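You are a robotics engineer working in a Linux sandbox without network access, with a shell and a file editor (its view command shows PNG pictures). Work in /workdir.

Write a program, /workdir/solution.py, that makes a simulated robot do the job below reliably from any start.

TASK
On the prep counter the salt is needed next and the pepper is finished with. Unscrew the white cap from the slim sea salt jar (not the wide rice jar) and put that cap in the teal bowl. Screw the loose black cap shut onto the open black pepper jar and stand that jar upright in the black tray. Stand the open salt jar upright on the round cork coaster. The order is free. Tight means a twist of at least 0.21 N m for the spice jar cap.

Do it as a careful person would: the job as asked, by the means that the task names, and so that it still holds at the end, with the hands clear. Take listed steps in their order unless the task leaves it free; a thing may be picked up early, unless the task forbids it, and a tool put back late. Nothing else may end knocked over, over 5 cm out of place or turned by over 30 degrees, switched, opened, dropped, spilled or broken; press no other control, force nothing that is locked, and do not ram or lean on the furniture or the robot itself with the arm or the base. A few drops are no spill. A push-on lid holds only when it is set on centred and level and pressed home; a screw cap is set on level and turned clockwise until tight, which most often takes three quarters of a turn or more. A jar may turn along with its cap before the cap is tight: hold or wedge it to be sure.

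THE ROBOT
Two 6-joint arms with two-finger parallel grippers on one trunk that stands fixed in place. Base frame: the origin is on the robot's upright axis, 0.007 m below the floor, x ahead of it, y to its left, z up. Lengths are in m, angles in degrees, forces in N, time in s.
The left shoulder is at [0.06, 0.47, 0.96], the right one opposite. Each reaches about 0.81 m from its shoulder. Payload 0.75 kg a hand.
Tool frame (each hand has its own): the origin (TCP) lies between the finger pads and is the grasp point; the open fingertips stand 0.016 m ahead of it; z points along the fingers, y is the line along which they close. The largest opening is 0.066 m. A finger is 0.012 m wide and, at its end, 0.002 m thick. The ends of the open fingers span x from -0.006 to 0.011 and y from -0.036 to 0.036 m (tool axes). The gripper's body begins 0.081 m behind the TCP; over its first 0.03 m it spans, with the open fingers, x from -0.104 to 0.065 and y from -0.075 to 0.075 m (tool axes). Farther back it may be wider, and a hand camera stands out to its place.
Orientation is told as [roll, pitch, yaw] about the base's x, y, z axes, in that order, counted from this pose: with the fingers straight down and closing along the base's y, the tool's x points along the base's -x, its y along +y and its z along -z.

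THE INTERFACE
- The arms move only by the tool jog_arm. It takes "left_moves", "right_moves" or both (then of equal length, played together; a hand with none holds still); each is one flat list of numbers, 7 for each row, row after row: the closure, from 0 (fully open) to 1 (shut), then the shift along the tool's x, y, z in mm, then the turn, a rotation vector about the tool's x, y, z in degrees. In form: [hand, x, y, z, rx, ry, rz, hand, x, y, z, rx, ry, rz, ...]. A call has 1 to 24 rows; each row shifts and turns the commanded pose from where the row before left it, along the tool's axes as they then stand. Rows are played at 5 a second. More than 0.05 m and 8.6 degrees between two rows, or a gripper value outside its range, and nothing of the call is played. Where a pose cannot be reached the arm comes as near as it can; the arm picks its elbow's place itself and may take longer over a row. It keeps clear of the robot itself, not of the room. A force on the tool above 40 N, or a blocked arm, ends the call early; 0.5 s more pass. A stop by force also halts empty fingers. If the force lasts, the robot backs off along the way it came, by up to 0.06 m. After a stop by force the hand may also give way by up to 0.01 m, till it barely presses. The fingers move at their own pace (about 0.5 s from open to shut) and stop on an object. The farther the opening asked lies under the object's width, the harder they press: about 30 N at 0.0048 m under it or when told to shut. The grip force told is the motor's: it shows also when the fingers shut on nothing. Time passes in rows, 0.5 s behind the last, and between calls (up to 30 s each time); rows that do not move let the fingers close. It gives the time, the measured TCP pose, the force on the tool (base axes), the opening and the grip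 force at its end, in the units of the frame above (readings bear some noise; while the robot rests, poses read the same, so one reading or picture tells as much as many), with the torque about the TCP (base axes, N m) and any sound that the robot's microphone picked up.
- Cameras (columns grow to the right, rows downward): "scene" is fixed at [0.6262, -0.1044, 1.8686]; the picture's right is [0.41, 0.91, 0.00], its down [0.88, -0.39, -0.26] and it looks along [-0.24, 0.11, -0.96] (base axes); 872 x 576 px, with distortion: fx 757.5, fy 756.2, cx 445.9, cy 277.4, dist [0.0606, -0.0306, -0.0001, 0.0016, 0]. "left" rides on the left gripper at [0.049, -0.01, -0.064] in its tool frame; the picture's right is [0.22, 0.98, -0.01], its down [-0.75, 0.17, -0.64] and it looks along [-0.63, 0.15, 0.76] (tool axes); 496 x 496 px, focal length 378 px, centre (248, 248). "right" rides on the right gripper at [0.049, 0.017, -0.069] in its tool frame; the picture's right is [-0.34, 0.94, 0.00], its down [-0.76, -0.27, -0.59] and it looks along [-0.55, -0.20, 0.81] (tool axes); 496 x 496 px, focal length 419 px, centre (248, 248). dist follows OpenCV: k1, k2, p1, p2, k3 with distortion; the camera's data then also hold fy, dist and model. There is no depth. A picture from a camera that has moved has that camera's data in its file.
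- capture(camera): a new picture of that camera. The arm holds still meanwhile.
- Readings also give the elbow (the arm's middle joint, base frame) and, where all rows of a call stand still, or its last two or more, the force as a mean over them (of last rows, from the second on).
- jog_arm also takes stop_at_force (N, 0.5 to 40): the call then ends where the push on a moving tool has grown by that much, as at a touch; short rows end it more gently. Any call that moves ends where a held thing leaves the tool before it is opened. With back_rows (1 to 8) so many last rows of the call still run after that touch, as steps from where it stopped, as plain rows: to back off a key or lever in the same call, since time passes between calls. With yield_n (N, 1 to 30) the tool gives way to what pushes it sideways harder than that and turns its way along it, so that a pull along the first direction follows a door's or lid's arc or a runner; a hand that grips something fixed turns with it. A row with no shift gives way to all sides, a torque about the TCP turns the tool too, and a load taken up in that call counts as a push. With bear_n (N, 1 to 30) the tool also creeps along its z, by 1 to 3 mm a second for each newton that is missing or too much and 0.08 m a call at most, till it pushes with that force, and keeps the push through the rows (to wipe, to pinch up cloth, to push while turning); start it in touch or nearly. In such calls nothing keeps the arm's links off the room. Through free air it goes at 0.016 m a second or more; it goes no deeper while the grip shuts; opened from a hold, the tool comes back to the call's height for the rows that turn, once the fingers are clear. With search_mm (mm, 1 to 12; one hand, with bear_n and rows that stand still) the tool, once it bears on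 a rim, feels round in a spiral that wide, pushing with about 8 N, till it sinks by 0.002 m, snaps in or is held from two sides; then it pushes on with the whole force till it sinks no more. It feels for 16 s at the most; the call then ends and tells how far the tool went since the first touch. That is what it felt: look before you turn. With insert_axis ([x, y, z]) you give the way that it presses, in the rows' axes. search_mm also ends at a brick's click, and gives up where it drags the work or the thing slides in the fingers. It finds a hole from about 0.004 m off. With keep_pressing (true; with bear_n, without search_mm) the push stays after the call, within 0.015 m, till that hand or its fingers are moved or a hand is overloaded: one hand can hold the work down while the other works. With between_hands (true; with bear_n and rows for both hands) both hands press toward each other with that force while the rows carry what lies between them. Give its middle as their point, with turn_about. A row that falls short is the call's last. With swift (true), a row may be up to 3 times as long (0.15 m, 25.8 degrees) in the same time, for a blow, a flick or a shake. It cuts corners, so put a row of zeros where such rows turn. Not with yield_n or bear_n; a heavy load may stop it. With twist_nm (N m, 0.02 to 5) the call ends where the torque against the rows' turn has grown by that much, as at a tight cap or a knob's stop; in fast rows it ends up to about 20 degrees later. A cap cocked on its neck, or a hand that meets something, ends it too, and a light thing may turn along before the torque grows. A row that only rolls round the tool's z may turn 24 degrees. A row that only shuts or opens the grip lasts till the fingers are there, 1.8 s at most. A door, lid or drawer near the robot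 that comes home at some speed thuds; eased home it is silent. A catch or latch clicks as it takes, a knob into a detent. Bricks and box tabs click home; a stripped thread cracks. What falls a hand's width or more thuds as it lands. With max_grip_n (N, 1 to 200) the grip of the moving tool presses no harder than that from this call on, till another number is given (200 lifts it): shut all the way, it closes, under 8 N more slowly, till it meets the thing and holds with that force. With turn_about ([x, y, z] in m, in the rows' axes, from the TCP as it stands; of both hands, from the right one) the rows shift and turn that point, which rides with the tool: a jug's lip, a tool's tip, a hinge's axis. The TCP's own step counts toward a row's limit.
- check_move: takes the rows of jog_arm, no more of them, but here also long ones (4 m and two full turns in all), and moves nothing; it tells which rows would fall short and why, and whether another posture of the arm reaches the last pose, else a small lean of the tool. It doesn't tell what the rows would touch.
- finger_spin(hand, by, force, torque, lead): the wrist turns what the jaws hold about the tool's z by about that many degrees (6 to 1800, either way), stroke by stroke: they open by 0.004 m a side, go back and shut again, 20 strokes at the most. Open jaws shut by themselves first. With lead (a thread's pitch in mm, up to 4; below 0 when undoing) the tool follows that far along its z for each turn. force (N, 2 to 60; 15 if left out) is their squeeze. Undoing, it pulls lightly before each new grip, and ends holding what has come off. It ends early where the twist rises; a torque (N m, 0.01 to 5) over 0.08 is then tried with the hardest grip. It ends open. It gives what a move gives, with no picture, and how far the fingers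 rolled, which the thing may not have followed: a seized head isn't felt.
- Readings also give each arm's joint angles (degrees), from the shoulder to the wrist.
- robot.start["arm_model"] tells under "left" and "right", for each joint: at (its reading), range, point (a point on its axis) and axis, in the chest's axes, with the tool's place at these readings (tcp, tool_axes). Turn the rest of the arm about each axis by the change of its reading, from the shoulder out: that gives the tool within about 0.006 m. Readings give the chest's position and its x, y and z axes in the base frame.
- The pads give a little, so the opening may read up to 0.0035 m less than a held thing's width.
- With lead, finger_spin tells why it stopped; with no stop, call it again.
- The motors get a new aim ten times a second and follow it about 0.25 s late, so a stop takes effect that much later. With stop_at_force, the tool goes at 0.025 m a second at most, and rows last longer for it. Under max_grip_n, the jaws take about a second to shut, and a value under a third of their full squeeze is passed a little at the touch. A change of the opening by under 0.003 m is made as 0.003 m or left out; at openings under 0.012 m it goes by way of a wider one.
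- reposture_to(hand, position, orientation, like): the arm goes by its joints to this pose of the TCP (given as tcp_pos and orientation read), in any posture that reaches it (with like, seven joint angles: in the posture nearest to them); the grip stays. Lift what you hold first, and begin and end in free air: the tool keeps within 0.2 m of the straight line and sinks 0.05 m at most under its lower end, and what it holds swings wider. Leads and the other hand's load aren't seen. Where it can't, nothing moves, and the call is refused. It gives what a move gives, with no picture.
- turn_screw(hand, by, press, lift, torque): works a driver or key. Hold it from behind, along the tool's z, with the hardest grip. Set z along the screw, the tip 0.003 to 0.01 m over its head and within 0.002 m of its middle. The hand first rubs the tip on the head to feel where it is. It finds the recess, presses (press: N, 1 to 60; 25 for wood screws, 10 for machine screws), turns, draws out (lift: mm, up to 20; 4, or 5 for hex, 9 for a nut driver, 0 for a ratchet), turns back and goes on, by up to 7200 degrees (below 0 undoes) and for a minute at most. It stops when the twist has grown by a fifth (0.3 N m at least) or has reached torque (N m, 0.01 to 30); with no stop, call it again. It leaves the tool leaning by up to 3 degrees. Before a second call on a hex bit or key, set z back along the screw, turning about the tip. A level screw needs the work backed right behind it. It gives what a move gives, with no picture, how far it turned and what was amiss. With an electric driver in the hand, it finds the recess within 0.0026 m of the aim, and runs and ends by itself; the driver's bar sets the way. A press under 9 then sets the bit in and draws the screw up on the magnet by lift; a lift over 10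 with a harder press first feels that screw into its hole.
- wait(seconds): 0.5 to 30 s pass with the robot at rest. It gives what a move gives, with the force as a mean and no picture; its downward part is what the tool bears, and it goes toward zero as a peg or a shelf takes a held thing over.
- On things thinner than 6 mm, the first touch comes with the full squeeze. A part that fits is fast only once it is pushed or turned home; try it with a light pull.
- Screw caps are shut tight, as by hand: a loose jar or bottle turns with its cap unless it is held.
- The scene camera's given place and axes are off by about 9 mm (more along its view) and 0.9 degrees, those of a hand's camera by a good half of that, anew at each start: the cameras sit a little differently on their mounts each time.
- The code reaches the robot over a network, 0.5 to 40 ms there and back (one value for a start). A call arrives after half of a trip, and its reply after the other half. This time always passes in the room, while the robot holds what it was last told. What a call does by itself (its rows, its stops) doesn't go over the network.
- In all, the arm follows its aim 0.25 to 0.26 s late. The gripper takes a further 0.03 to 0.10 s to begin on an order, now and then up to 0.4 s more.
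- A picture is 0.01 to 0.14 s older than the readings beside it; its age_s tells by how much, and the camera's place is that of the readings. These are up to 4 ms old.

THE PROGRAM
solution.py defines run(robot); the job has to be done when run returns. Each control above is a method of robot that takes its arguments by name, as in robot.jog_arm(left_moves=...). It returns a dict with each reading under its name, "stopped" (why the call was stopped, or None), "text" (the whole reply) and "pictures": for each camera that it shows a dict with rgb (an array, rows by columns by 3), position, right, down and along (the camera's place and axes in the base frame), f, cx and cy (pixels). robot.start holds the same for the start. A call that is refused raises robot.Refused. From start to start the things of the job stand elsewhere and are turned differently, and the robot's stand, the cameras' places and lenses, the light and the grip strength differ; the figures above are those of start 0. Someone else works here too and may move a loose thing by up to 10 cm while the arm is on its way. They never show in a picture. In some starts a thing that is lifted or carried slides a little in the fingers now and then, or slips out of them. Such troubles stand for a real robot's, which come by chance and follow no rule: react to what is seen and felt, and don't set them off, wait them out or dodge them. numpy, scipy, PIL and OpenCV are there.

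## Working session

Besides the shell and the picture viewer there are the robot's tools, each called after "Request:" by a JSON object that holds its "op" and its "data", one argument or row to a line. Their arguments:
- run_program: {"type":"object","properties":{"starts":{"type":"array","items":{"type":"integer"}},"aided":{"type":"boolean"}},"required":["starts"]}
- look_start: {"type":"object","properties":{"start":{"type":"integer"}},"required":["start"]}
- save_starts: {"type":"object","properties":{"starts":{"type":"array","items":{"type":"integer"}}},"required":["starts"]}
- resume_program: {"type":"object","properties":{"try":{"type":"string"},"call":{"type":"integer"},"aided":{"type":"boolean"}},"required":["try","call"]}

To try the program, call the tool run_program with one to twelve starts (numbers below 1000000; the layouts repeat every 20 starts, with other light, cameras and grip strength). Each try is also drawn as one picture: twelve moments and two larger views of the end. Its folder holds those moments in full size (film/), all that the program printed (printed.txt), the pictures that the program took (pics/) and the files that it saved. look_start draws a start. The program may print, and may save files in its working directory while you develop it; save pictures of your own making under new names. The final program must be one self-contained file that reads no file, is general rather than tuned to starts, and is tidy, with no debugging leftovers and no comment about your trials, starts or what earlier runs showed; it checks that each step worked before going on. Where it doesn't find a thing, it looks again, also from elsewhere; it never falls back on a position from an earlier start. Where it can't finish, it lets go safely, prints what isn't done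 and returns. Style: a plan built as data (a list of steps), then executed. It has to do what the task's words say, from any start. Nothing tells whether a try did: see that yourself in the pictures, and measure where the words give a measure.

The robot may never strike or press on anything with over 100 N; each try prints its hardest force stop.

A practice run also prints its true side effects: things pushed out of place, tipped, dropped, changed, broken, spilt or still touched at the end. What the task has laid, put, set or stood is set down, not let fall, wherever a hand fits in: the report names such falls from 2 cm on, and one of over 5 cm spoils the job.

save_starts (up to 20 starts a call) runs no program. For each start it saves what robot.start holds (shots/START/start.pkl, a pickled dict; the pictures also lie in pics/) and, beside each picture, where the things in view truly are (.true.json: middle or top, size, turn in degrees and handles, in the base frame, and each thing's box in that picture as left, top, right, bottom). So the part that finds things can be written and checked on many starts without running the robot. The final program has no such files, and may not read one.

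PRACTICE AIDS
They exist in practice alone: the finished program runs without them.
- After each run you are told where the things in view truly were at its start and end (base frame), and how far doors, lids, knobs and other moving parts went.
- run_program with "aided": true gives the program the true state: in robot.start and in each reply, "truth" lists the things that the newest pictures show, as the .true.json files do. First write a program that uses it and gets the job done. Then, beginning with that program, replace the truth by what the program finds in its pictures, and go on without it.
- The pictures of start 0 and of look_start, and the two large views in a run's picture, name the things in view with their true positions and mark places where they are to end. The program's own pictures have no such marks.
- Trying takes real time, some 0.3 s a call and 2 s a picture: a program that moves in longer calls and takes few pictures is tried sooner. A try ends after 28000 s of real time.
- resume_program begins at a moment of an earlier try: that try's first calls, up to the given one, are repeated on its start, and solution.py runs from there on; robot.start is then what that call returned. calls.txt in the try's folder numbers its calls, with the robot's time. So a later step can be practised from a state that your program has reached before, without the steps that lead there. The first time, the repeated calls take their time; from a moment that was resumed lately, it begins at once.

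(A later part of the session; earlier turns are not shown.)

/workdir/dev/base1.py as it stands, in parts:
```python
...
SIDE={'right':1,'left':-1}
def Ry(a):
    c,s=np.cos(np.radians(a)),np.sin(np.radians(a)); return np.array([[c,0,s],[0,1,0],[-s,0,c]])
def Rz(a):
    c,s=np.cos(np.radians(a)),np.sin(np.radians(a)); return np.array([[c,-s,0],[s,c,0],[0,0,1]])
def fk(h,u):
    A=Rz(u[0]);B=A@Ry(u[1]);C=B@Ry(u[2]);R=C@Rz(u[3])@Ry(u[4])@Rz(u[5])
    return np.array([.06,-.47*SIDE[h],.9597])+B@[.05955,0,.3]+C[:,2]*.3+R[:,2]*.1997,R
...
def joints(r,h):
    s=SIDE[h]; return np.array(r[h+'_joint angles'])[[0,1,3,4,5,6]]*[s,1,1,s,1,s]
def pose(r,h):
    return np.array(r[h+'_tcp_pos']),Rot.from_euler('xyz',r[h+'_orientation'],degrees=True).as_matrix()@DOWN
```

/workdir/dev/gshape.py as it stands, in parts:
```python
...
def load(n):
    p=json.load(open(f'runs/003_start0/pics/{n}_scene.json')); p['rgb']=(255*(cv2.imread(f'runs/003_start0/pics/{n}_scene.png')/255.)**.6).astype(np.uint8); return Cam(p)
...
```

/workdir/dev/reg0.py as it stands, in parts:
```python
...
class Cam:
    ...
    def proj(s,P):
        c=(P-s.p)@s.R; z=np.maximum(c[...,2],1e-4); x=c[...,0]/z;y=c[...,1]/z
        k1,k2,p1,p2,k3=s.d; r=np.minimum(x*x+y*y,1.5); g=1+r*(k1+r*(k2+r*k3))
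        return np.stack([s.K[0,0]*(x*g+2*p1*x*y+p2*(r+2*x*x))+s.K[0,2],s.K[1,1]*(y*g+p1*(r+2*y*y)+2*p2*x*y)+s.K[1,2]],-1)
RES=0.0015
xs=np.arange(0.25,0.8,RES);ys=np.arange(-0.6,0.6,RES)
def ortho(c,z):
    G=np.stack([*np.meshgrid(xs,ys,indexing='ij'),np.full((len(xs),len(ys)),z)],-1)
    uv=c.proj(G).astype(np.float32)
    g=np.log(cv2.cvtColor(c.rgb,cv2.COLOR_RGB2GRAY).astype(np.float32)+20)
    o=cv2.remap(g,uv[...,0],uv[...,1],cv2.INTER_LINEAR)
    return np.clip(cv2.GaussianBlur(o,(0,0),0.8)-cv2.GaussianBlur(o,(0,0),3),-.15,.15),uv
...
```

```bash
cd /workdir; ls -la runs/004_start0/; head -20 runs/004_start0/printed.txt | cut -c1-200; grep -c reach runs/004_*/printed.txt
cat > dev/fric.py <<'EOF'
exec(open('dev/base1.py').read())
for st in (0,2,8):
    L=pickle.load(open(f'runs/004_start{st}/log.pkl','rb'))['log']
    for h in SIDE:
        l=[x for x in L if x['h']==h]
        E=np.array([joints(x['r'],h)-x['u'] for x in l]);D=np.array([x['u']-x['prev'] for x in l])
        P=np.array([(fk(h,joints(x['r'],h))[0]-pose(x['r'],h)[0])*1000 for x in l])
        print(st,h,'fk',P.mean(0),P.std(0),end=' | ')
        for j in (0,1,2,4,5):
            a=E[D[:,j]>2.5,j];b=E[D[:,j]<-2.5,j]
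            print('+%.2f(%.2f) -%.2f(%.2f)'.replace('+','').replace('-','')%(a.mean(),a.std(),b.mean(),b.std()),end=' | ')
        print('%.2f'%E[:,3].std())
EOF
python3 dev/fric.py
```

```text
total 52412
drwxr-xr-x 4 agent agent     4096 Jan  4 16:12 .
drwxr-xr-x 7 agent agent     4096 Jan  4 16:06 ..
-rw-r--r-- 1 agent agent     2384 Jan  1  1970 calls.txt
drwxr-xr-x 2 agent agent     4096 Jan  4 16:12 film
-rw-r--r-- 1 agent agent  1581212 Jan  1  1970 film.png
-rw-r--r-- 1 agent agent 52044887 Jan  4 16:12 log.pkl
drwxr-xr-x 2 agent agent     4096 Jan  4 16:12 pics
-rw-r--r-- 1 agent agent     9952 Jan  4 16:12 printed.txt
-rw-r--r-- 1 agent agent     3067 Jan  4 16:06 solution.py
right [  0.   -19.46  90.53   0.   108.92   0.  ] [-1.1   0.86 -0.03  0.8   0.08 -0.8 ] [11.5, 1.2, 11.7] 0.0659
left [  0.   -19.46  90.53   0.   108.92   0.  ] [ 0.8   1.16 -0.33 -0.7   0.08  0.8 ] [12.3, -1.4, 8.6] 0.0659
right [ 30.07  17.14  61.15   0.   101.71 -60.  ] [-0.47 -0.44  0.35  0.6   0.29 -0.2 ] [-17.4, -10.1, -11.4] 0.0659
right [ 30.07  17.14  61.15   0.   101.71 -20.  ] [-0.37 -0.24  0.15  0.6   0.19 -0.3 ] [-12.0, -7.9, -7.4] 0.0659
right [ 30.07  17.14  61.15   0.   101.71  20.  ] [-0.27 -0.24  0.15  0.5  -0.01 -0.6 ] [-6.0, -4.2, -3.5] 0.0659
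right [ 30.07  17.14  61.15   0.   101.71  60.  ] [-0.27 -0.24  0.15  0.5  -0.11 -0.5 ] [-6.2, -4.2, -3.2] 0.0659
right [ 30.07  17.14  61.15   0.   101.71 100.  ] [-0.27 -0.24  0.15  0.7  -0.01 -0.7 ] [0.0, -0.3, 2.5] 0.0659
right [27.9  -0.93 86.81  0.   74.13  1.98] [-0.2   1.13 -0.11  0.6   0.07 -0.08] [15.4, 8.9, 8.2] 0.0659
right [ 46.55  36.29  31.89   0.   111.82  18.37] [-0.25 -0.99  1.51  0.3  -0.92 -0.47] [-20.3, -22.8, -17.0] 0.0659
right [ 34.53 -14.49 109.32   0.    45.17  -0.59] [-0.53  0.79 -0.12  1.3   0.43 -1.31] [12.3, 8.8, 6.8] 0.0461
right [ 22.95 -27.54 117.41   0.    50.13 -15.37] [-0.85  0.34  0.19  1.6  -0.63 -1.43] [10.3, 4.1, 4.4] 0.0259
right [ 27.86  27.74  40.96   0.   111.3   80.08] [-0.56 -0.44  0.44  0.7  -0.1  -0.78] [-24.8, -13.5, -17.7] 0.0061
right [42.51 34.55 36.51  0.   98.94 46.96] [-0.31 -0.15 -0.21  0.3   0.46 -0.06] [-22.4, -22.1, -15.8] 0.0659
right [30.5   5.38 81.99  0.   72.62 12.79] [-0.2   1.52 -0.49  0.7   0.48 -0.09] [16.9, 11.1, 7.3] 0.0659
right [26.63 10.7  74.38  0.   74.92 12.09] [-0.33 -0.6   0.92  0.8  -0.12 -0.39] [-16.5, -7.6, -11.4] 0.0659
right [31.86 -7.31 87.03  0.   90.27 75.18] [-0.86  0.81 -0.13  0.8  -0.17 -0.88] [13.9, 7.0, 7.0] 0.0461
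right [16.61  3.39 87.31  0.   59.3  -0.71] [-0.41 -0.49 -0.21  1.1   0.6  -0.59] [-1.4, 0.9, 4.0] 0.0259
right [39.25 18.12 63.86  0.   88.02 50.82] [-0.35 -0.42  0.54  0.5  -0.42 -0.42] [-16.7, -13.2, -11.5] 0.0061
right [22.32  6.66 78.49  0.   54.85  6.41] [-0.52  1.64 -0.59  1.2   0.55 -0.81] [19.5, 8.5, 9.0] 0.0659
right [ 50.81  35.52  34.85   0.   109.63   1.5 ] [-0.31 -1.02  1.25  0.2  -0.63  0.  ] [-19.0, -25.1, -16.8] 0.0659
runs/004_start0/printed.txt:0
runs/004_start2/printed.txt:0
runs/004_start8/printed.txt:0
0 right fk [-0.1  -0.09 -0.24] [0.18 0.26 0.35] | -0.42(0.22) -0.67(0.46) | -0.67(0.35) 1.06(0.37) | -0.20(0.28) 0.84(0.62) | -0.41(0.31) 0.32(0.17) | -0.73(0.41) -0.62(0.59) | 0.42
0 left fk [-0.06  0.05 -0.24] [0.26 0.2  0.29] | 0.13(0.32) 0.12(0.29) | -0.47(0.29) 1.32(0.33) | -0.16(0.24) 0.30(0.45) | -0.20(0.29) 0.28(0.20) | 0.16(0.35) 0.53(0.33) | 0.31
2 right fk [-0.09 -0.05 -0.27] [0.22 0.25 0.35] | -0.47(0.22) -0.47(0.32) | -0.53(0.36) 1.16(0.44) | -0.02(0.39) 0.42(0.53) | -0.29(0.41) 0.31(0.28) | -0.64(0.40) -0.35(0.35) | 0.33
2 left fk [-0.05  0.   -0.3 ] [0.22 0.21 0.33] | 0.45(0.51) 0.37(0.20) | -0.56(0.36) 1.17(0.33) | -0.01(0.33) 0.50(0.70) | -0.30(0.30) 0.23(0.36) | 0.35(0.47) 0.73(0.35) | 0.35
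8 right fk [-0.08 -0.05 -0.27] [0.19 0.24 0.27] | -0.30(0.17) -0.23(0.29) | -0.54(0.36) 1.27(0.34) | -0.17(0.30) 0.54(0.62) | -0.29(0.33) 0.29(0.19) | -0.51(0.30) -0.13(0.37) | 0.26
8 left fk [-0.1   0.   -0.36] [0.21 0.2  0.3 ] | 0.47(0.46) 0.42(0.21) | -1.08(0.34) 1.03(0.37) | 0.14(0.37) 1.38(0.53) | -0.57(0.26) -0.02(0.28) | 0.57(0.36) 0.64(0.30) | 0.30
```

```bash
cd /workdir; cat > dev/reg1.py <<'EOF'
exec(open('dev/base1.py').read())
exec(open('dev/reg0.py').read().split('for i in range(20)')[0])
def register(A,c,z=0.9):
    for it,S in enumerate([36,6,3]):
        B,uv=ortho(c,z); P=[];U=[];W=10
        Ap=cv2.copyMakeBorder(A,S,S,S,S,cv2.BORDER_CONSTANT)
        for a in range(W,len(xs)-W,10):
            for b in range(W,len(ys)-W,10):
                u=uv[a,b]
                if not(20<u[0]<475 and 20<u[1]<475):continue
                t=B[a-W:a+W+1,b-W:b+W+1]
                if t.std()<.015: continue
                r=cv2.matchTemplate(Ap[a-W:a+W+2*S+1,b-W:b+W+2*S+1],t,cv2.TM_CCOEFF_NORMED)
                _,m,_,(j,k)=cv2.minMaxLoc(r)
                if m>(.5,.6,.75)[it] and 0<j<2*S and 0<k<2*S:
                    dj=(r[k,j-1]-r[k,j+1])/2/(r[k,j-1]-2*m+r[k,j+1]);dk=(r[k-1,j]-r[k+1,j])/2/(r[k-1,j]-2*m+r[k+1,j])
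                    P.append([xs[a]+(k+dk-S)*RES,ys[b]+(j+dj-S)*RES,z]);U.append(u)
        if len(P)<8: return None
        P=np.array(P);U=np.array(U,float)
        H,inl=cv2.findHomography(U,P[:,:2]/RES,cv2.RANSAC,(2,1,.5)[it]); inl=inl.ravel()>0
        rv=Rot.from_matrix(c.R.T).as_rotvec();tv=-c.R.T@c.p
        rv,tv=cv2.solvePnPRefineLM(P[inl],U[inl],c.K,c.d,rv.reshape(3,1).copy(),tv.reshape(3,1).copy())
        c.R=Rot.from_rotvec(rv.ravel()).as_matrix().T;c.p=-c.R@tv.ravel()
    return P[inl],U[inl]
if __name__=='__main__':
  for st in (0,2,8):
    D=pickle.load(open(f'runs/004_start{st}/log.pkl','rb'))
    sc=Cam(D['scene'][0]['pictures']['scene']); A,_=ortho(sc,.9); out=[]
    for x in D['log']:
        c=Cam(x['pic']); R0,p0=c.R,c.p
        m=register(A,c)
        if m is None or len(m[0])<25: print('fail',x['u']);continue
        out.append(dict(h=x['h'],u=joints(x['r'],x['h']),cu=x['u'],prev=x['prev'],tool=pose(x['r'],x['h']),R0=R0,p0=p0,R=c.R,p=c.p,P=m[0],U=m[1],K=c.K,S=sc.proj(m[0])))
    print(st,[len(o['P']) for o in out])
    pickle.dump((out,{k:v for k,v in D['scene'][0]['pictures']['scene'].items()},D['start']['truth']),open(f'dev/reg_{st}.pkl','wb'))
EOF
time python3 dev/reg1.py
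cat > dev/cal1.py <<'EOF'
exec(open('dev/reg1.py').read().split("if __name__")[0])
from scipy.optimize import least_squares
import sys
def grav(u):
    A=Rz(u[0]);B=A@Ry(u[1]);C=B@Ry(u[2]);D=C@Rz(u[3]);E=D@Ry(u[4]);R=E@Rz(u[5])
    el=B@[.06,0,.3];w=el+C[:,2]*.3
    ms=[(B@[.02,0,.226],.79,1),(el+C[:,2]*.105,.32,2),(el+C[:,2]*.25,.41,3),(w+E[:,2]*.047,.115,4),(w+R@[-.02,0,.105],.6,5)]
    ax=[(np.zeros(3),A[:,2]),(np.zeros(3),A[:,1]),(el,A[:,1]),(el,C[:,2]),(w,D[:,1]),(w,E[:,2])]
    return np.array([sum(np.cross(p-o,[0,0,-9.81*m])@a for p,m,k in ms if k>=j) for j,(o,a) in enumerate(ax)])
for st in (0,2,8):
    O,sp,T=pickle.load(open(f'dev/reg_{st}.pkl','rb')); sc=Cam(sp)
    mount={}
    for h in SIDE:
        l=[o for o in O if o['h']==h]
        mount[h]=(np.mean([o['tool'][1].T@(o['p0']-o['tool'][0]) for o in l],0),Rot.from_matrix([o['tool'][1].T@o['R0'] for o in l]).mean().as_matrix())
    for o in O:
        o['g']=grav(o['u']); o['ray']=np.c_[cv2.undistortPoints(o['S'][:,None],sc.K,sc.d)[:,0],np.ones(len(o['S']))]
        o['fix']=o['tool'][0]-fk(o['h'],o['u'])[0]
    def model(x,o):
        y=x[7:37] if o['h']=='right' else x[37:]
        u=o['u']+y[:6]+y[12:18]*o['g']+y[18:24]*np.tanh(o['g']/.02)+y[24:30]*np.tanh((o['cu']-o['prev'])/1)
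        p,R=fk(o['h'],u); p=p+o['fix']
        return p+R@(mount[o['h']][0]+y[6:9]/1000),R@Rot.from_rotvec(np.radians(y[9:12])).as_matrix()@mount[o['h']][1],p
    def pts(x,o):
        p=sc.p+x[:3]/1000;d=o['ray']@(Rot.from_rotvec(np.radians(x[3:6])).as_matrix()@sc.R).T
        return p+d*((.9+x[6]/1000-p[2])/d[:,2:])
    for name,s1,s2,s3 in (('offs',0,0,0),('flex',1,0,0),('flex+gb',1,1,0),('all',1,1,1)):
        sig=np.r_[[9,9,15,.9,.9,.9,8],np.tile(np.r_[[2]*6,[4]*3,[.5]*3,np.array([0,.3,.5,2,2,4])*s1,[s2]*6,[s3]*6],2)]; on=sig>0
        def full(v): x=np.zeros(67);x[on]=v*sig[on];return x
        def res(v):
            x=full(v);r=[v]
            for o in O:
                p,R,_=model(x,o);c=(pts(x,o)-p)@R
                r.append(((c[:,:2]/c[:,2:]*o['K'][0,0]+248-o['U'])/np.sqrt(len(c))*2).ravel())
            return np.concatenate(r)
        v=np.zeros(on.sum())
        for it in range(4):
            r0=res(v);J=np.array([(res(v+1e-4*e)-r0)/1e-4 for e in np.eye(len(v))]).T;v=v-np.linalg.solve(J.T@J,J.T@r0)
        x=full(v);E=[]
        for o in O:
            p,R,t=model(x,o)
            rv,tv=cv2.solvePnPRefineLM(pts(x,o),o['U'],o['K'],np.zeros(5),Rot.from_matrix(R.T).as_rotvec().reshape(3,1),(-R.T@p).reshape(3,1))
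            R2=Rot.from_rotvec(rv.ravel()).as_matrix().T;p2=-R2@tv.ravel()
            E.append(np.r_[(p2+R2@R.T@(t-p)-t)*1000,np.degrees(Rot.from_matrix(R2@R.T).as_rotvec())])
        print(st,name,'cost %.0f'%(res(v)**2).sum(),'rms',np.sqrt((np.array(E)**2).mean(0)),'scene',x[:7],T[0]['foot_top_z'][0])
        if name in('offs','all'):
            for y in(x[7:37],x[37:]):print('    ',y[:6],y[6:12],*([y[12:18],y[18:24],y[24:]] if s1 else []))
EOF
time python3 dev/cal1.py
```

```text
fail [16.61  3.39 87.31  0.   59.3  -0.71]
fail [22.32  6.66 78.49  0.   54.85  6.41]
fail [44.   33.61 38.43  0.   67.96  1.03]
fail [-29.58  25.08  46.75   0.    78.18  -6.02]
0 [85, 263, 362, 211, 151, 164, 226, 129, 169, 123, 118, 85, 125, 107, 86, 180, 43, 190, 143, 59, 105, 64, 194, 210, 153, 136, 108, 234, 85, 458, 217, 68, 96, 232, 56, 314, 216, 104, 93, 159, 194, 277, 348, 208, 91, 60, 176, 259, 217, 336, 122, 52, 79, 79, 243, 120, 222, 263]
fail [-29.58  25.08  46.75   0.    78.18  -6.02]
2 [210, 263, 467, 236, 183, 193, 240, 140, 165, 111, 117, 135, 87, 102, 92, 233, 101, 102, 68, 376, 356, 51, 138, 99, 366, 65, 226, 165, 105, 148, 447, 207, 608, 278, 250, 313, 299, 259, 316, 241, 290, 273, 277, 213, 221, 355, 220, 124, 292, 147, 377, 260, 374, 134, 220, 125, 138, 200, 145, 326, 269]
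fail [16.61  3.39 87.31  0.   59.3  -0.71]
fail [22.32  6.66 78.49  0.   54.85  6.41]
fail [44.   33.61 38.43  0.   67.96  1.03]
8 [60, 223, 412, 138, 102, 100, 127, 65, 130, 132, 83, 110, 106, 52, 42, 115, 85, 178, 131, 28, 49, 35, 176, 146, 164, 81, 114, 248, 60, 333, 124, 147, 212, 310, 103, 164, 109, 159, 154, 118, 130, 139, 173, 101, 42, 82, 62, 243, 289, 64, 194, 52, 115, 26, 31, 74, 73, 164, 222]
0 offs cost 123 rms [0.94 0.52 0.57 0.14 0.26 0.05] scene [-1.46  0.78  0.8   0.21  0.34  0.6   6.27] 0.907
     [ 1.21  0.01 -0.07 -2.73 -1.69  1.84] [-5.51  2.75 -0.02  0.05  0.02  0.05]
     [ 1.59  0.07  0.01 -3.47 -0.13  0.6 ] [ 4.03  4.02 -0.29  0.17 -0.02 -0.03]
0 flex cost 106 rms [0.85 0.63 0.58 0.15 0.24 0.05] scene [-0.63  1.42  0.77  0.21  0.38  0.65  6.14] 0.907
0 flex+gb cost 104 rms [0.87 0.6  0.58 0.14 0.25 0.05] scene [-0.79  1.68  0.88  0.2   0.38  0.66  6.25] 0.907
0 all cost 100 rms [0.86 0.61 0.57 0.14 0.24 0.06] scene [-0.81  1.41  0.45  0.21  0.39  0.65  5.97] 0.907
     [ 1.27  0.16  0.31 -2.72 -1.71  1.85] [-5.27  2.53  0.23  0.02 -0.04  0.06] [ 0.   -0.02 -0.15 -0.3   0.32  0.34] [ 0.    0.04  0.08  0.01  0.   -0.1 ] [ 0.   -0.02 -0.02  0.    0.   -0.03]
     [ 1.59 -0.62 -0.39 -3.41 -0.25  0.54] [ 3.09  3.78  1.52  0.13  0.09 -0.03] [ 0.    0.05  0.27  0.7   0.   -0.34] [ 0.   -0.15 -0.1  -0.02 -0.   -0.05] [-0.    0.02  0.    0.17 -0.01  0.01]
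2 offs cost 159 rms [0.96 0.63 0.69 0.12 0.19 0.07] scene [ -7.05  -6.96 -31.97  -0.13  -0.76   0.08   7.19] 0.903
     [-1.99 -0.24 -0.49  4.89  0.6  -1.81] [ 9.41  1.46 -2.94  0.31  0.06 -0.1 ]
     [-0.05  0.12 -0.63 -0.52 -0.73  0.18] [ 0.5  -0.32  3.2   0.27 -0.09  0.01]
2 flex cost 136 rms [0.89 0.59 0.73 0.13 0.19 0.06] scene [ -6.77  -4.66 -30.52  -0.2   -0.73   0.16   8.22] 0.903
2 flex+gb cost 135 rms [0.89 0.58 0.73 0.13 0.19 0.06] scene [ -6.56  -4.46 -30.53  -0.21  -0.72   0.16   8.21] 0.903
2 all cost 127 rms [0.83 0.57 0.67 0.12 0.18 0.06] scene [ -6.31  -4.7  -31.26  -0.2   -0.71   0.17   7.72] 0.903
     [-1.88  0.06 -0.33  4.92  0.52 -1.81] [ 9.73  1.42 -4.94  0.33  0.15 -0.09] [ 0.   -0.02 -0.03 -1.12 -0.41 -0.17] [ 0.    0.02 -0.08  0.    0.01 -0.04] [-0.01 -0.02 -0.03 -0.53 -0.02 -0.01]
     [-0.05 -0.42  0.14 -0.52 -1.07  0.1 ] [ 0.16 -0.6   1.94  0.2   0.08  0.02] [ 0.    0.04 -0.03 -0.69 -0.35 -0.3 ] [ 0.   -0.1   0.03 -0.   -0.05  0.01] [ 0.   -0.01 -0.02  0.   -0.01  0.02]
8 offs cost 138 rms [1.1  0.52 0.62 0.13 0.27 0.06] scene [ -7.48 -12.88   9.56  -0.04  -0.48  -0.48   8.06] 0.904
     [-0.82  0.2  -0.97 -0.75  4.54  5.09] [ 1.46  2.87  1.4  -0.53 -0.33  0.28]
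     [ 0.16 -0.21 -0.23 -3.44 -2.04 -2.15] [-1.68  3.68  8.35  0.26  0.18 -0.18]
8 flex cost 126 rms [0.9  0.72 0.63 0.18 0.24 0.06] scene [ -7.47 -12.9    8.23  -0.04  -0.5   -0.47   6.61] 0.904
8 flex+gb cost 124 rms [0.92 0.71 0.62 0.18 0.24 0.05] scene [ -7.43 -12.85   8.2   -0.04  -0.5   -0.47   6.48] 0.904
8 all cost 118 rms [0.86 0.64 0.58 0.15 0.22 0.05] scene [ -7.35 -12.75   7.89  -0.02  -0.49  -0.45   6.83] 0.904
     [-0.81  0.46  0.04 -0.72  4.3   5.06] [ 1.85  2.65  0.56 -0.55 -0.35  0.28] [ 0.   -0.03 -0.26 -0.55  0.04 -0.38] [ 0.    0.11  0.01  0.    0.02 -0.06] [-0.02 -0.03 -0.02 -0.14 -0.01 -0.02]
     [ 0.18  0.21  0.87 -3.45 -2.29 -2.13] [-0.78  3.88  6.7   0.27  0.09 -0.18] [ 0.   -0.03 -0.34 -0.64 -0.02 -0.64] [ 0.    0.05  0.22 -0.   -0.    0.06] [ 0.    0.   -0.    0.23  0.    0.01]
real	0m56.139s
user	0m54.964s
sys	0m1.783s

real	0m9.510s
user	0m14.531s
sys	0m0.112s
```

```bash
cd /workdir
cat > dev/close.py <<'EOF'
exec(open('dev/reg1.py').read().split("if __name__")[0])
ims=[]
for st in (0,2,8):
    D=pickle.load(open(f'runs/004_start{st}/log.pkl','rb')); T=D['start']['truth']
    for k,n in((3,4),(0,1),(6,1)):
        c=[]
        for x in D['log']:
            cam=Cam(x['pic']);P=np.array(T[k]['centre'])+[0,0,.015*(k!=6)];u=cam.proj(P);d=np.linalg.norm(P-cam.p)
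            if 130<u[0]<370 and 70<u[1]<400 and x['r'][x['h']+'_width']>.06:c.append((d,u,cam))
        c.sort(key=lambda a:a[0])
        for d,u,cam in c[:n]:
            s=int(cam.K[0,0]*.11/d); ims.append(cv2.resize(cv2.getRectSubPix(cam.rgb,(s,s),tuple(u)),(300,300),interpolation=cv2.INTER_CUBIC))
while len(ims)%6: ims.append(ims[0]*0)
cv2.imwrite('view/g.png',np.vstack([np.hstack(ims[j:j+6]) for j in range(0,len(ims),6)])[:,:,::-1])
EOF
python3 dev/close.py
```

```text
(no output)
```

View /workdir/view/g.png

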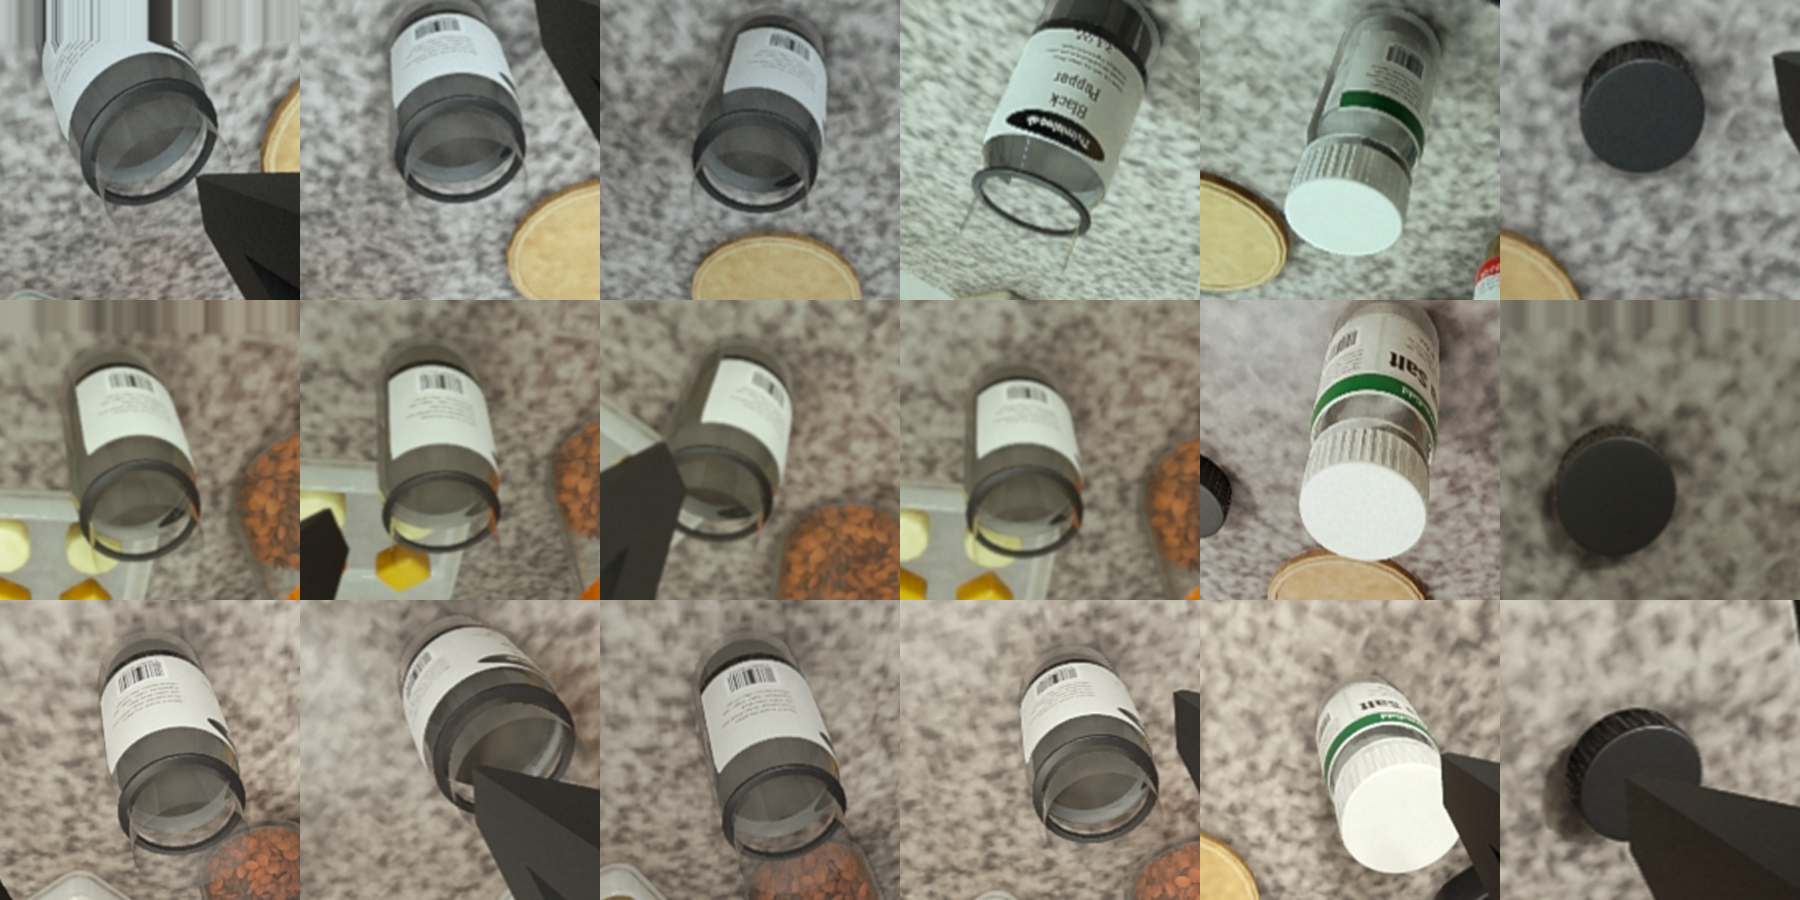

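```bash
cd /workdir; cat > dev/fing0.py <<'EOF'
exec(open('dev/reg1.py').read().split("if __name__")[0])
ims=[]
D=pickle.load(open(f'runs/004_start0/log.pkl','rb'))
for h in SIDE:
  for w in (.0659,.046,.026,.006):
    l=[x['pic']['rgb'] for x in D['log'] if x['h']==h and abs(x['r'][h+'_width']-w)<.002]
    ims.append((255*(np.mean(l,0)/255)**.5).astype(np.uint8)[60:420])
cv2.imwrite('view/g.png',np.vstack([np.hstack(ims[j:j+4]) for j in range(0,len(ims),4)])[:,:,::-1])
EOF
python3 dev/fing0.py
```

```text
(no output)
```

View /workdir/view/g.png

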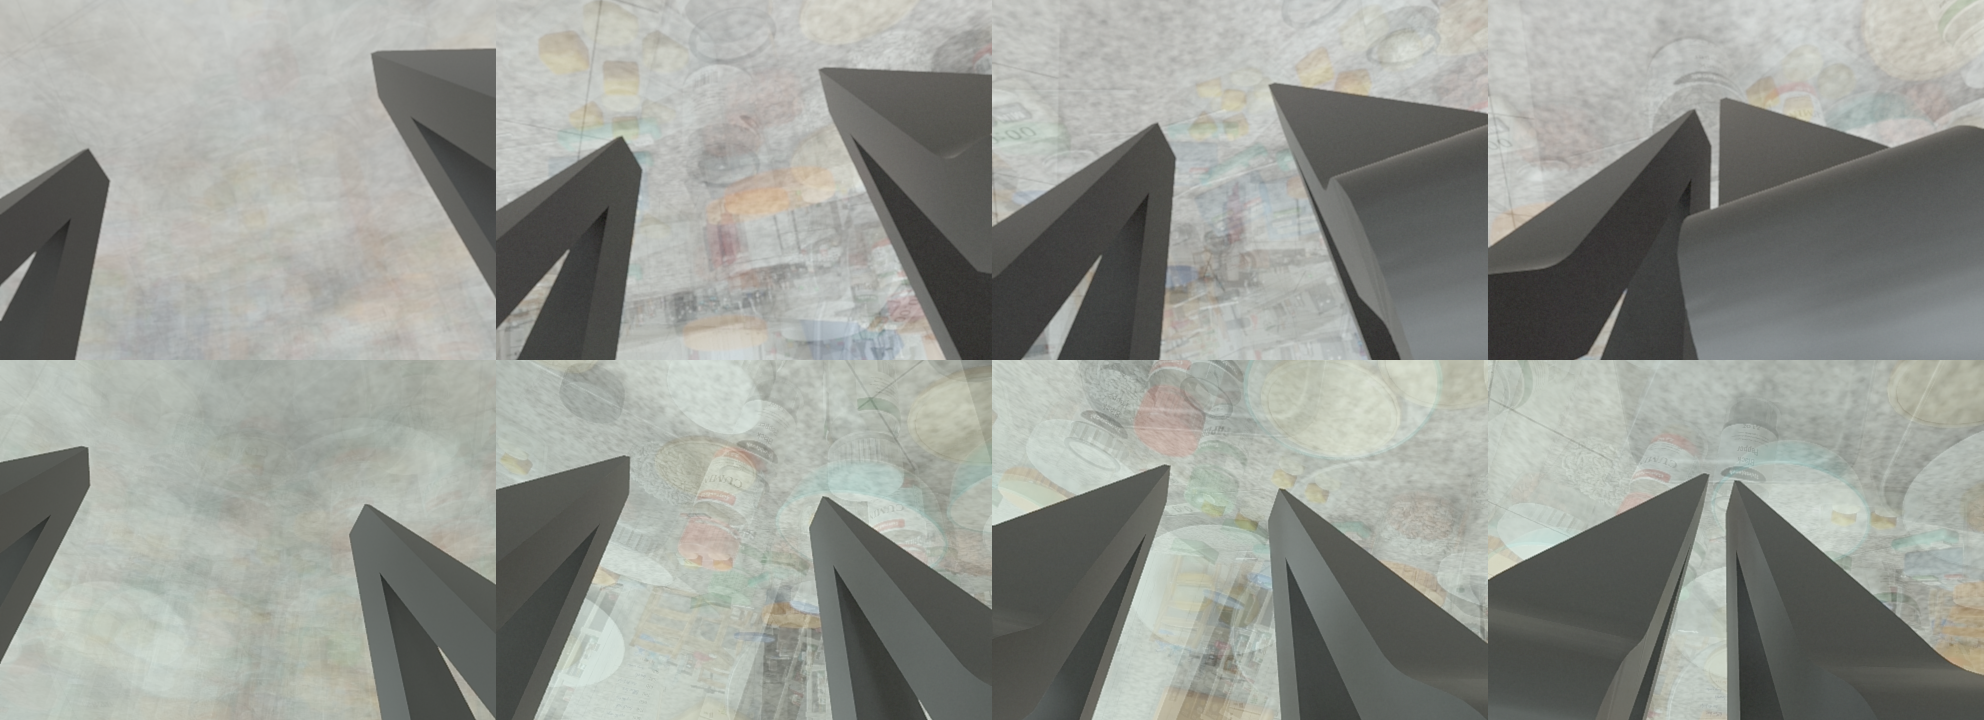

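```bash
cd /workdir; cat > dev/fing1.py <<'EOF'
exec(open('dev/reg1.py').read().split("if __name__")[0])
from scipy.ndimage import map_coordinates
from scipy.optimize import least_squares
def samp(g,uv): return map_coordinates(g,[uv[...,1],uv[...,0]],order=1,mode='nearest')
M0=np.array([[[-15,19,-20],[-3.5,2.5,15.5]],[[-3.5,.5,15.5],[7.5,.5,15.5]],[[7.5,.5,15.5],[18,3.8,-20]]])
M0=np.array([M0,M0],float)
def seg(M,w):
    S=M/1000+[0,w/2,0]; S[0,...,1]*=-1; return S.reshape(6,2,3)
items=[]
def add(pic,r,h,rgb,key,shift=None):
    c=Cam(pic);p,R=pose(r,h);c.p=R.T@(c.p-p);c.R=R.T@c.R
    items.append(dict(c=c,p0=c.p.copy(),R0=c.R.copy(),g=cv2.GaussianBlur(np.sqrt(rgb.mean(2)).astype(np.float32),(0,0),1),w=r[h+'_width'],key=key,rgb=rgb))
for i in range(20):
    s=pickle.load(open(f'shots/{i}/start.pkl','rb'))
    for k,h in enumerate(SIDE): add(s['pictures'][h],s,h,s['pictures'][h]['rgb'],2*i+k)
known={0:(-5.4,2.65),1:(3.6,3.9),4:(9.5,1.45),5:(.35,-.45),16:(1.6,2.8),17:(-1.3,3.8)}
for st in (0,2,8):
    D=pickle.load(open(f'runs/004_start{st}/log.pkl','rb'));s=D['start']
    for k,h in enumerate(SIDE):
        for w in (.0659,.046):
            l=[x for x in D['log'] if x['h']==h and abs(x['r'][h+'_width']-w)<.002]
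            add(s['pictures'][h],{**s,h+'_width':l[0]['r'][h+'_width']},h,np.mean([x['pic']['rgb'] for x in l],0),2*st+k)
X=np.zeros((40,6));M=M0.copy()
def setcam(it,x):
    it['c'].p=it['p0']+x[:3]/1000; it['c'].R=Rot.from_rotvec(np.radians(x[3:])).as_matrix()@it['R0']; return it['c']
t=np.linspace(.15,.85,10)[:,None]
def pts(M,w): S=seg(M,w); return S[:,None,0]*(1-t)+S[:,None,1]*t
def normals(uv):
    d=uv[...,-1,:]-uv[...,0,:]; n=np.stack([d[...,1],-d[...,0]],-1); n/=np.linalg.norm(n,axis=-1,keepdims=True); return (n*np.array([1,1,1,-1,-1,-1])[:,None])[...,None,:]
G=np.stack(np.meshgrid(*[np.arange(-12,12.1,1.5)]*3),-1).reshape(-1,3)
for rnd,reach in enumerate([14,8,6,4,3]):
    for it in items:
        if rnd in(0,2):
            c=setcam(it,np.zeros(6));uv=c.proj(pts(M,it['w'])[None]-G[:,None,None]/1000);n=normals(uv)*(7 if rnd==0 else 4)
            sc=np.clip(samp(it['g'],uv+n)-samp(it['g'],uv-n),-3,3).mean((1,2)); X[it['key']]=np.r_[G[sc.argmax()],0,0,0]
    for it in items:
        c=setcam(it,X[it['key']]);uv=c.proj(pts(M,it['w']));n=normals(uv);o=np.arange(-reach,reach+.01,.125)
        Q=uv[:,:,None]+n[:,:,None]*o[:,None]; d=samp(it['g']**2,Q+n[:,:,None]*.75)-samp(it['g']**2,Q-n[:,:,None]*.75)
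        d=d*(samp(it['g'],Q-n[:,:,None]*4)<np.median(samp(it['g'],uv-n*(reach+2)),1)[:,None,None]+1)
        it['obs']=uv+n*o[d.argmax(-1)][...,None]; it['ok']=(d.max(-1)>10)&(it['obs'].min(-1)>3)&(it['obs'].max(-1)<492)
    def res(v):
        X=v[:240].reshape(40,6);M=v[240:].reshape(M0.shape)
        sg=np.ones(M0.shape)*3; sg[:,[0,2],:,2]=.05; sg[:,1,:,0]=.05
        r=[(X/[3.5,3.5,3.5,.35,.35,.35]).ravel(),((M-M0)/sg).ravel()]+[(X[k,:2]-known[k])/.4 for k in known]
        for it in items:
            uv=setcam(it,X[it['key']]).proj(seg(M,it['w']));e=((it['obs']-uv[:,:1])*normals(uv)).sum(-1)*it['ok']*2
            r.append((e/(1+(e/reach*2)**2)**.35).ravel())
        return np.concatenate(r)
    v=np.r_[X.ravel(),M.ravel()]
    for _ in range(4):
        r0=res(v);J=np.array([(res(v+1e-4*e)-r0)/1e-4 for e in np.eye(len(v))]).T;v=v-.6*np.linalg.solve(J.T@J,J.T@r0)
    X=v[:240].reshape(40,6);M=v[240:].reshape(M0.shape);print(rnd,np.median(np.abs(res(v)[300:]))/2,np.sqrt((res(v)[300:]**2).mean())/2)
print(M.reshape(6,6));print(X.mean(0),X.std(0));print(X[list(known)])
pickle.dump((X,M),open('dev/fing.pkl','wb'))
EOF
time python3 dev/fing1.py
```

```text
0 0.0 1.9192121723752587
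1 0.0 1.0391573640298406
2 0.0 0.7809301040608396
3 0.0 0.5098807253770165
4 0.0 0.36371810362280643
[[ -0.85   6.33 -20.    -8.95   5.24  15.5 ]
 [ -3.5   -4.06  20.62   7.5   -4.64  17.34]
 [ 10.58  -1.8   15.5   21.95  -7.61 -20.  ]
 [  3.73   5.47 -20.     1.44  -0.98  15.5 ]
 [ -3.5    1.04  16.1    7.5   -1.89   7.52]
 [ 11.32  -0.39  15.5   22.07  -1.52 -20.  ]]
[-2.35  3.06 -0.2  -0.03 -0.08 -0.01] [7.96 4.8  7.53 0.78 1.05 0.9 ]
[[-2.95  0.15 23.97  1.71  1.87  2.63]
 [ 3.9   4.5   1.93 -0.3   0.47  0.62]
 [ 3.98  3.35  2.79 -2.06 -5.06 -3.83]
 [-2.79  1.63 -1.45 -2.63 -2.85 -0.75]
 [ 4.66  1.72 16.55  1.41  1.84  1.44]
 [ 2.09  1.1  16.67  1.68  1.4   1.94]]
real	0m18.204s
user	0m20.156s
sys	0m0.292s
```

```bash
cd /workdir; sed -i 's/^M0=np.array(\[\[\[-15.*/M0=np.array([[[18,17,-20],[7.5,2.5,15.5]],[[7.5,.5,15.5],[-3.5,.5,15.5]],[[-3.5,.5,15.5],[-15,3.8,-20]]])/' dev/fing1.py; time python3 dev/fing1.py
```

```text
0 0.22622710454843672 0.9957967191678434
1 0.1324760049699858 0.503563680981821
2 0.11765073631258595 0.35070016488924627
3 0.10581989272432774 0.26885084371004153
4 0.10994775632527776 0.23182855887520812
[[ 16.12  18.12 -20.     8.98   2.82  15.5 ]
 [  7.5    0.22  17.3   -3.5    0.11  16.9 ]
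 [ -1.65   0.25  15.5  -14.31   3.72 -20.  ]
 [ 16.11  17.61 -20.     9.03   2.11  15.5 ]
 [  7.5   -0.39  17.16  -3.5   -0.49  16.8 ]
 [ -1.72  -0.3   15.5  -14.32   3.14 -20.  ]]
[ 2.08  1.15 -0.12 -0.01 -0.    0.02] [4.23 3.15 4.69 0.27 0.22 0.3 ]
[[-5.45  2.6   1.33  0.14  0.14 -0.01]
 [ 3.73  3.77  1.64  0.12  0.23 -0.33]
 [ 8.71  2.16 -0.86  0.43  0.24 -0.03]
 [ 0.1  -1.12  5.57  0.22  0.24 -0.03]
 [ 1.03  3.56  2.63 -0.38  0.02 -0.11]
 [-0.85  2.74 10.47  0.17  0.25 -0.32]]
real	0m18.929s
user	0m20.807s
sys	0m0.304s
```

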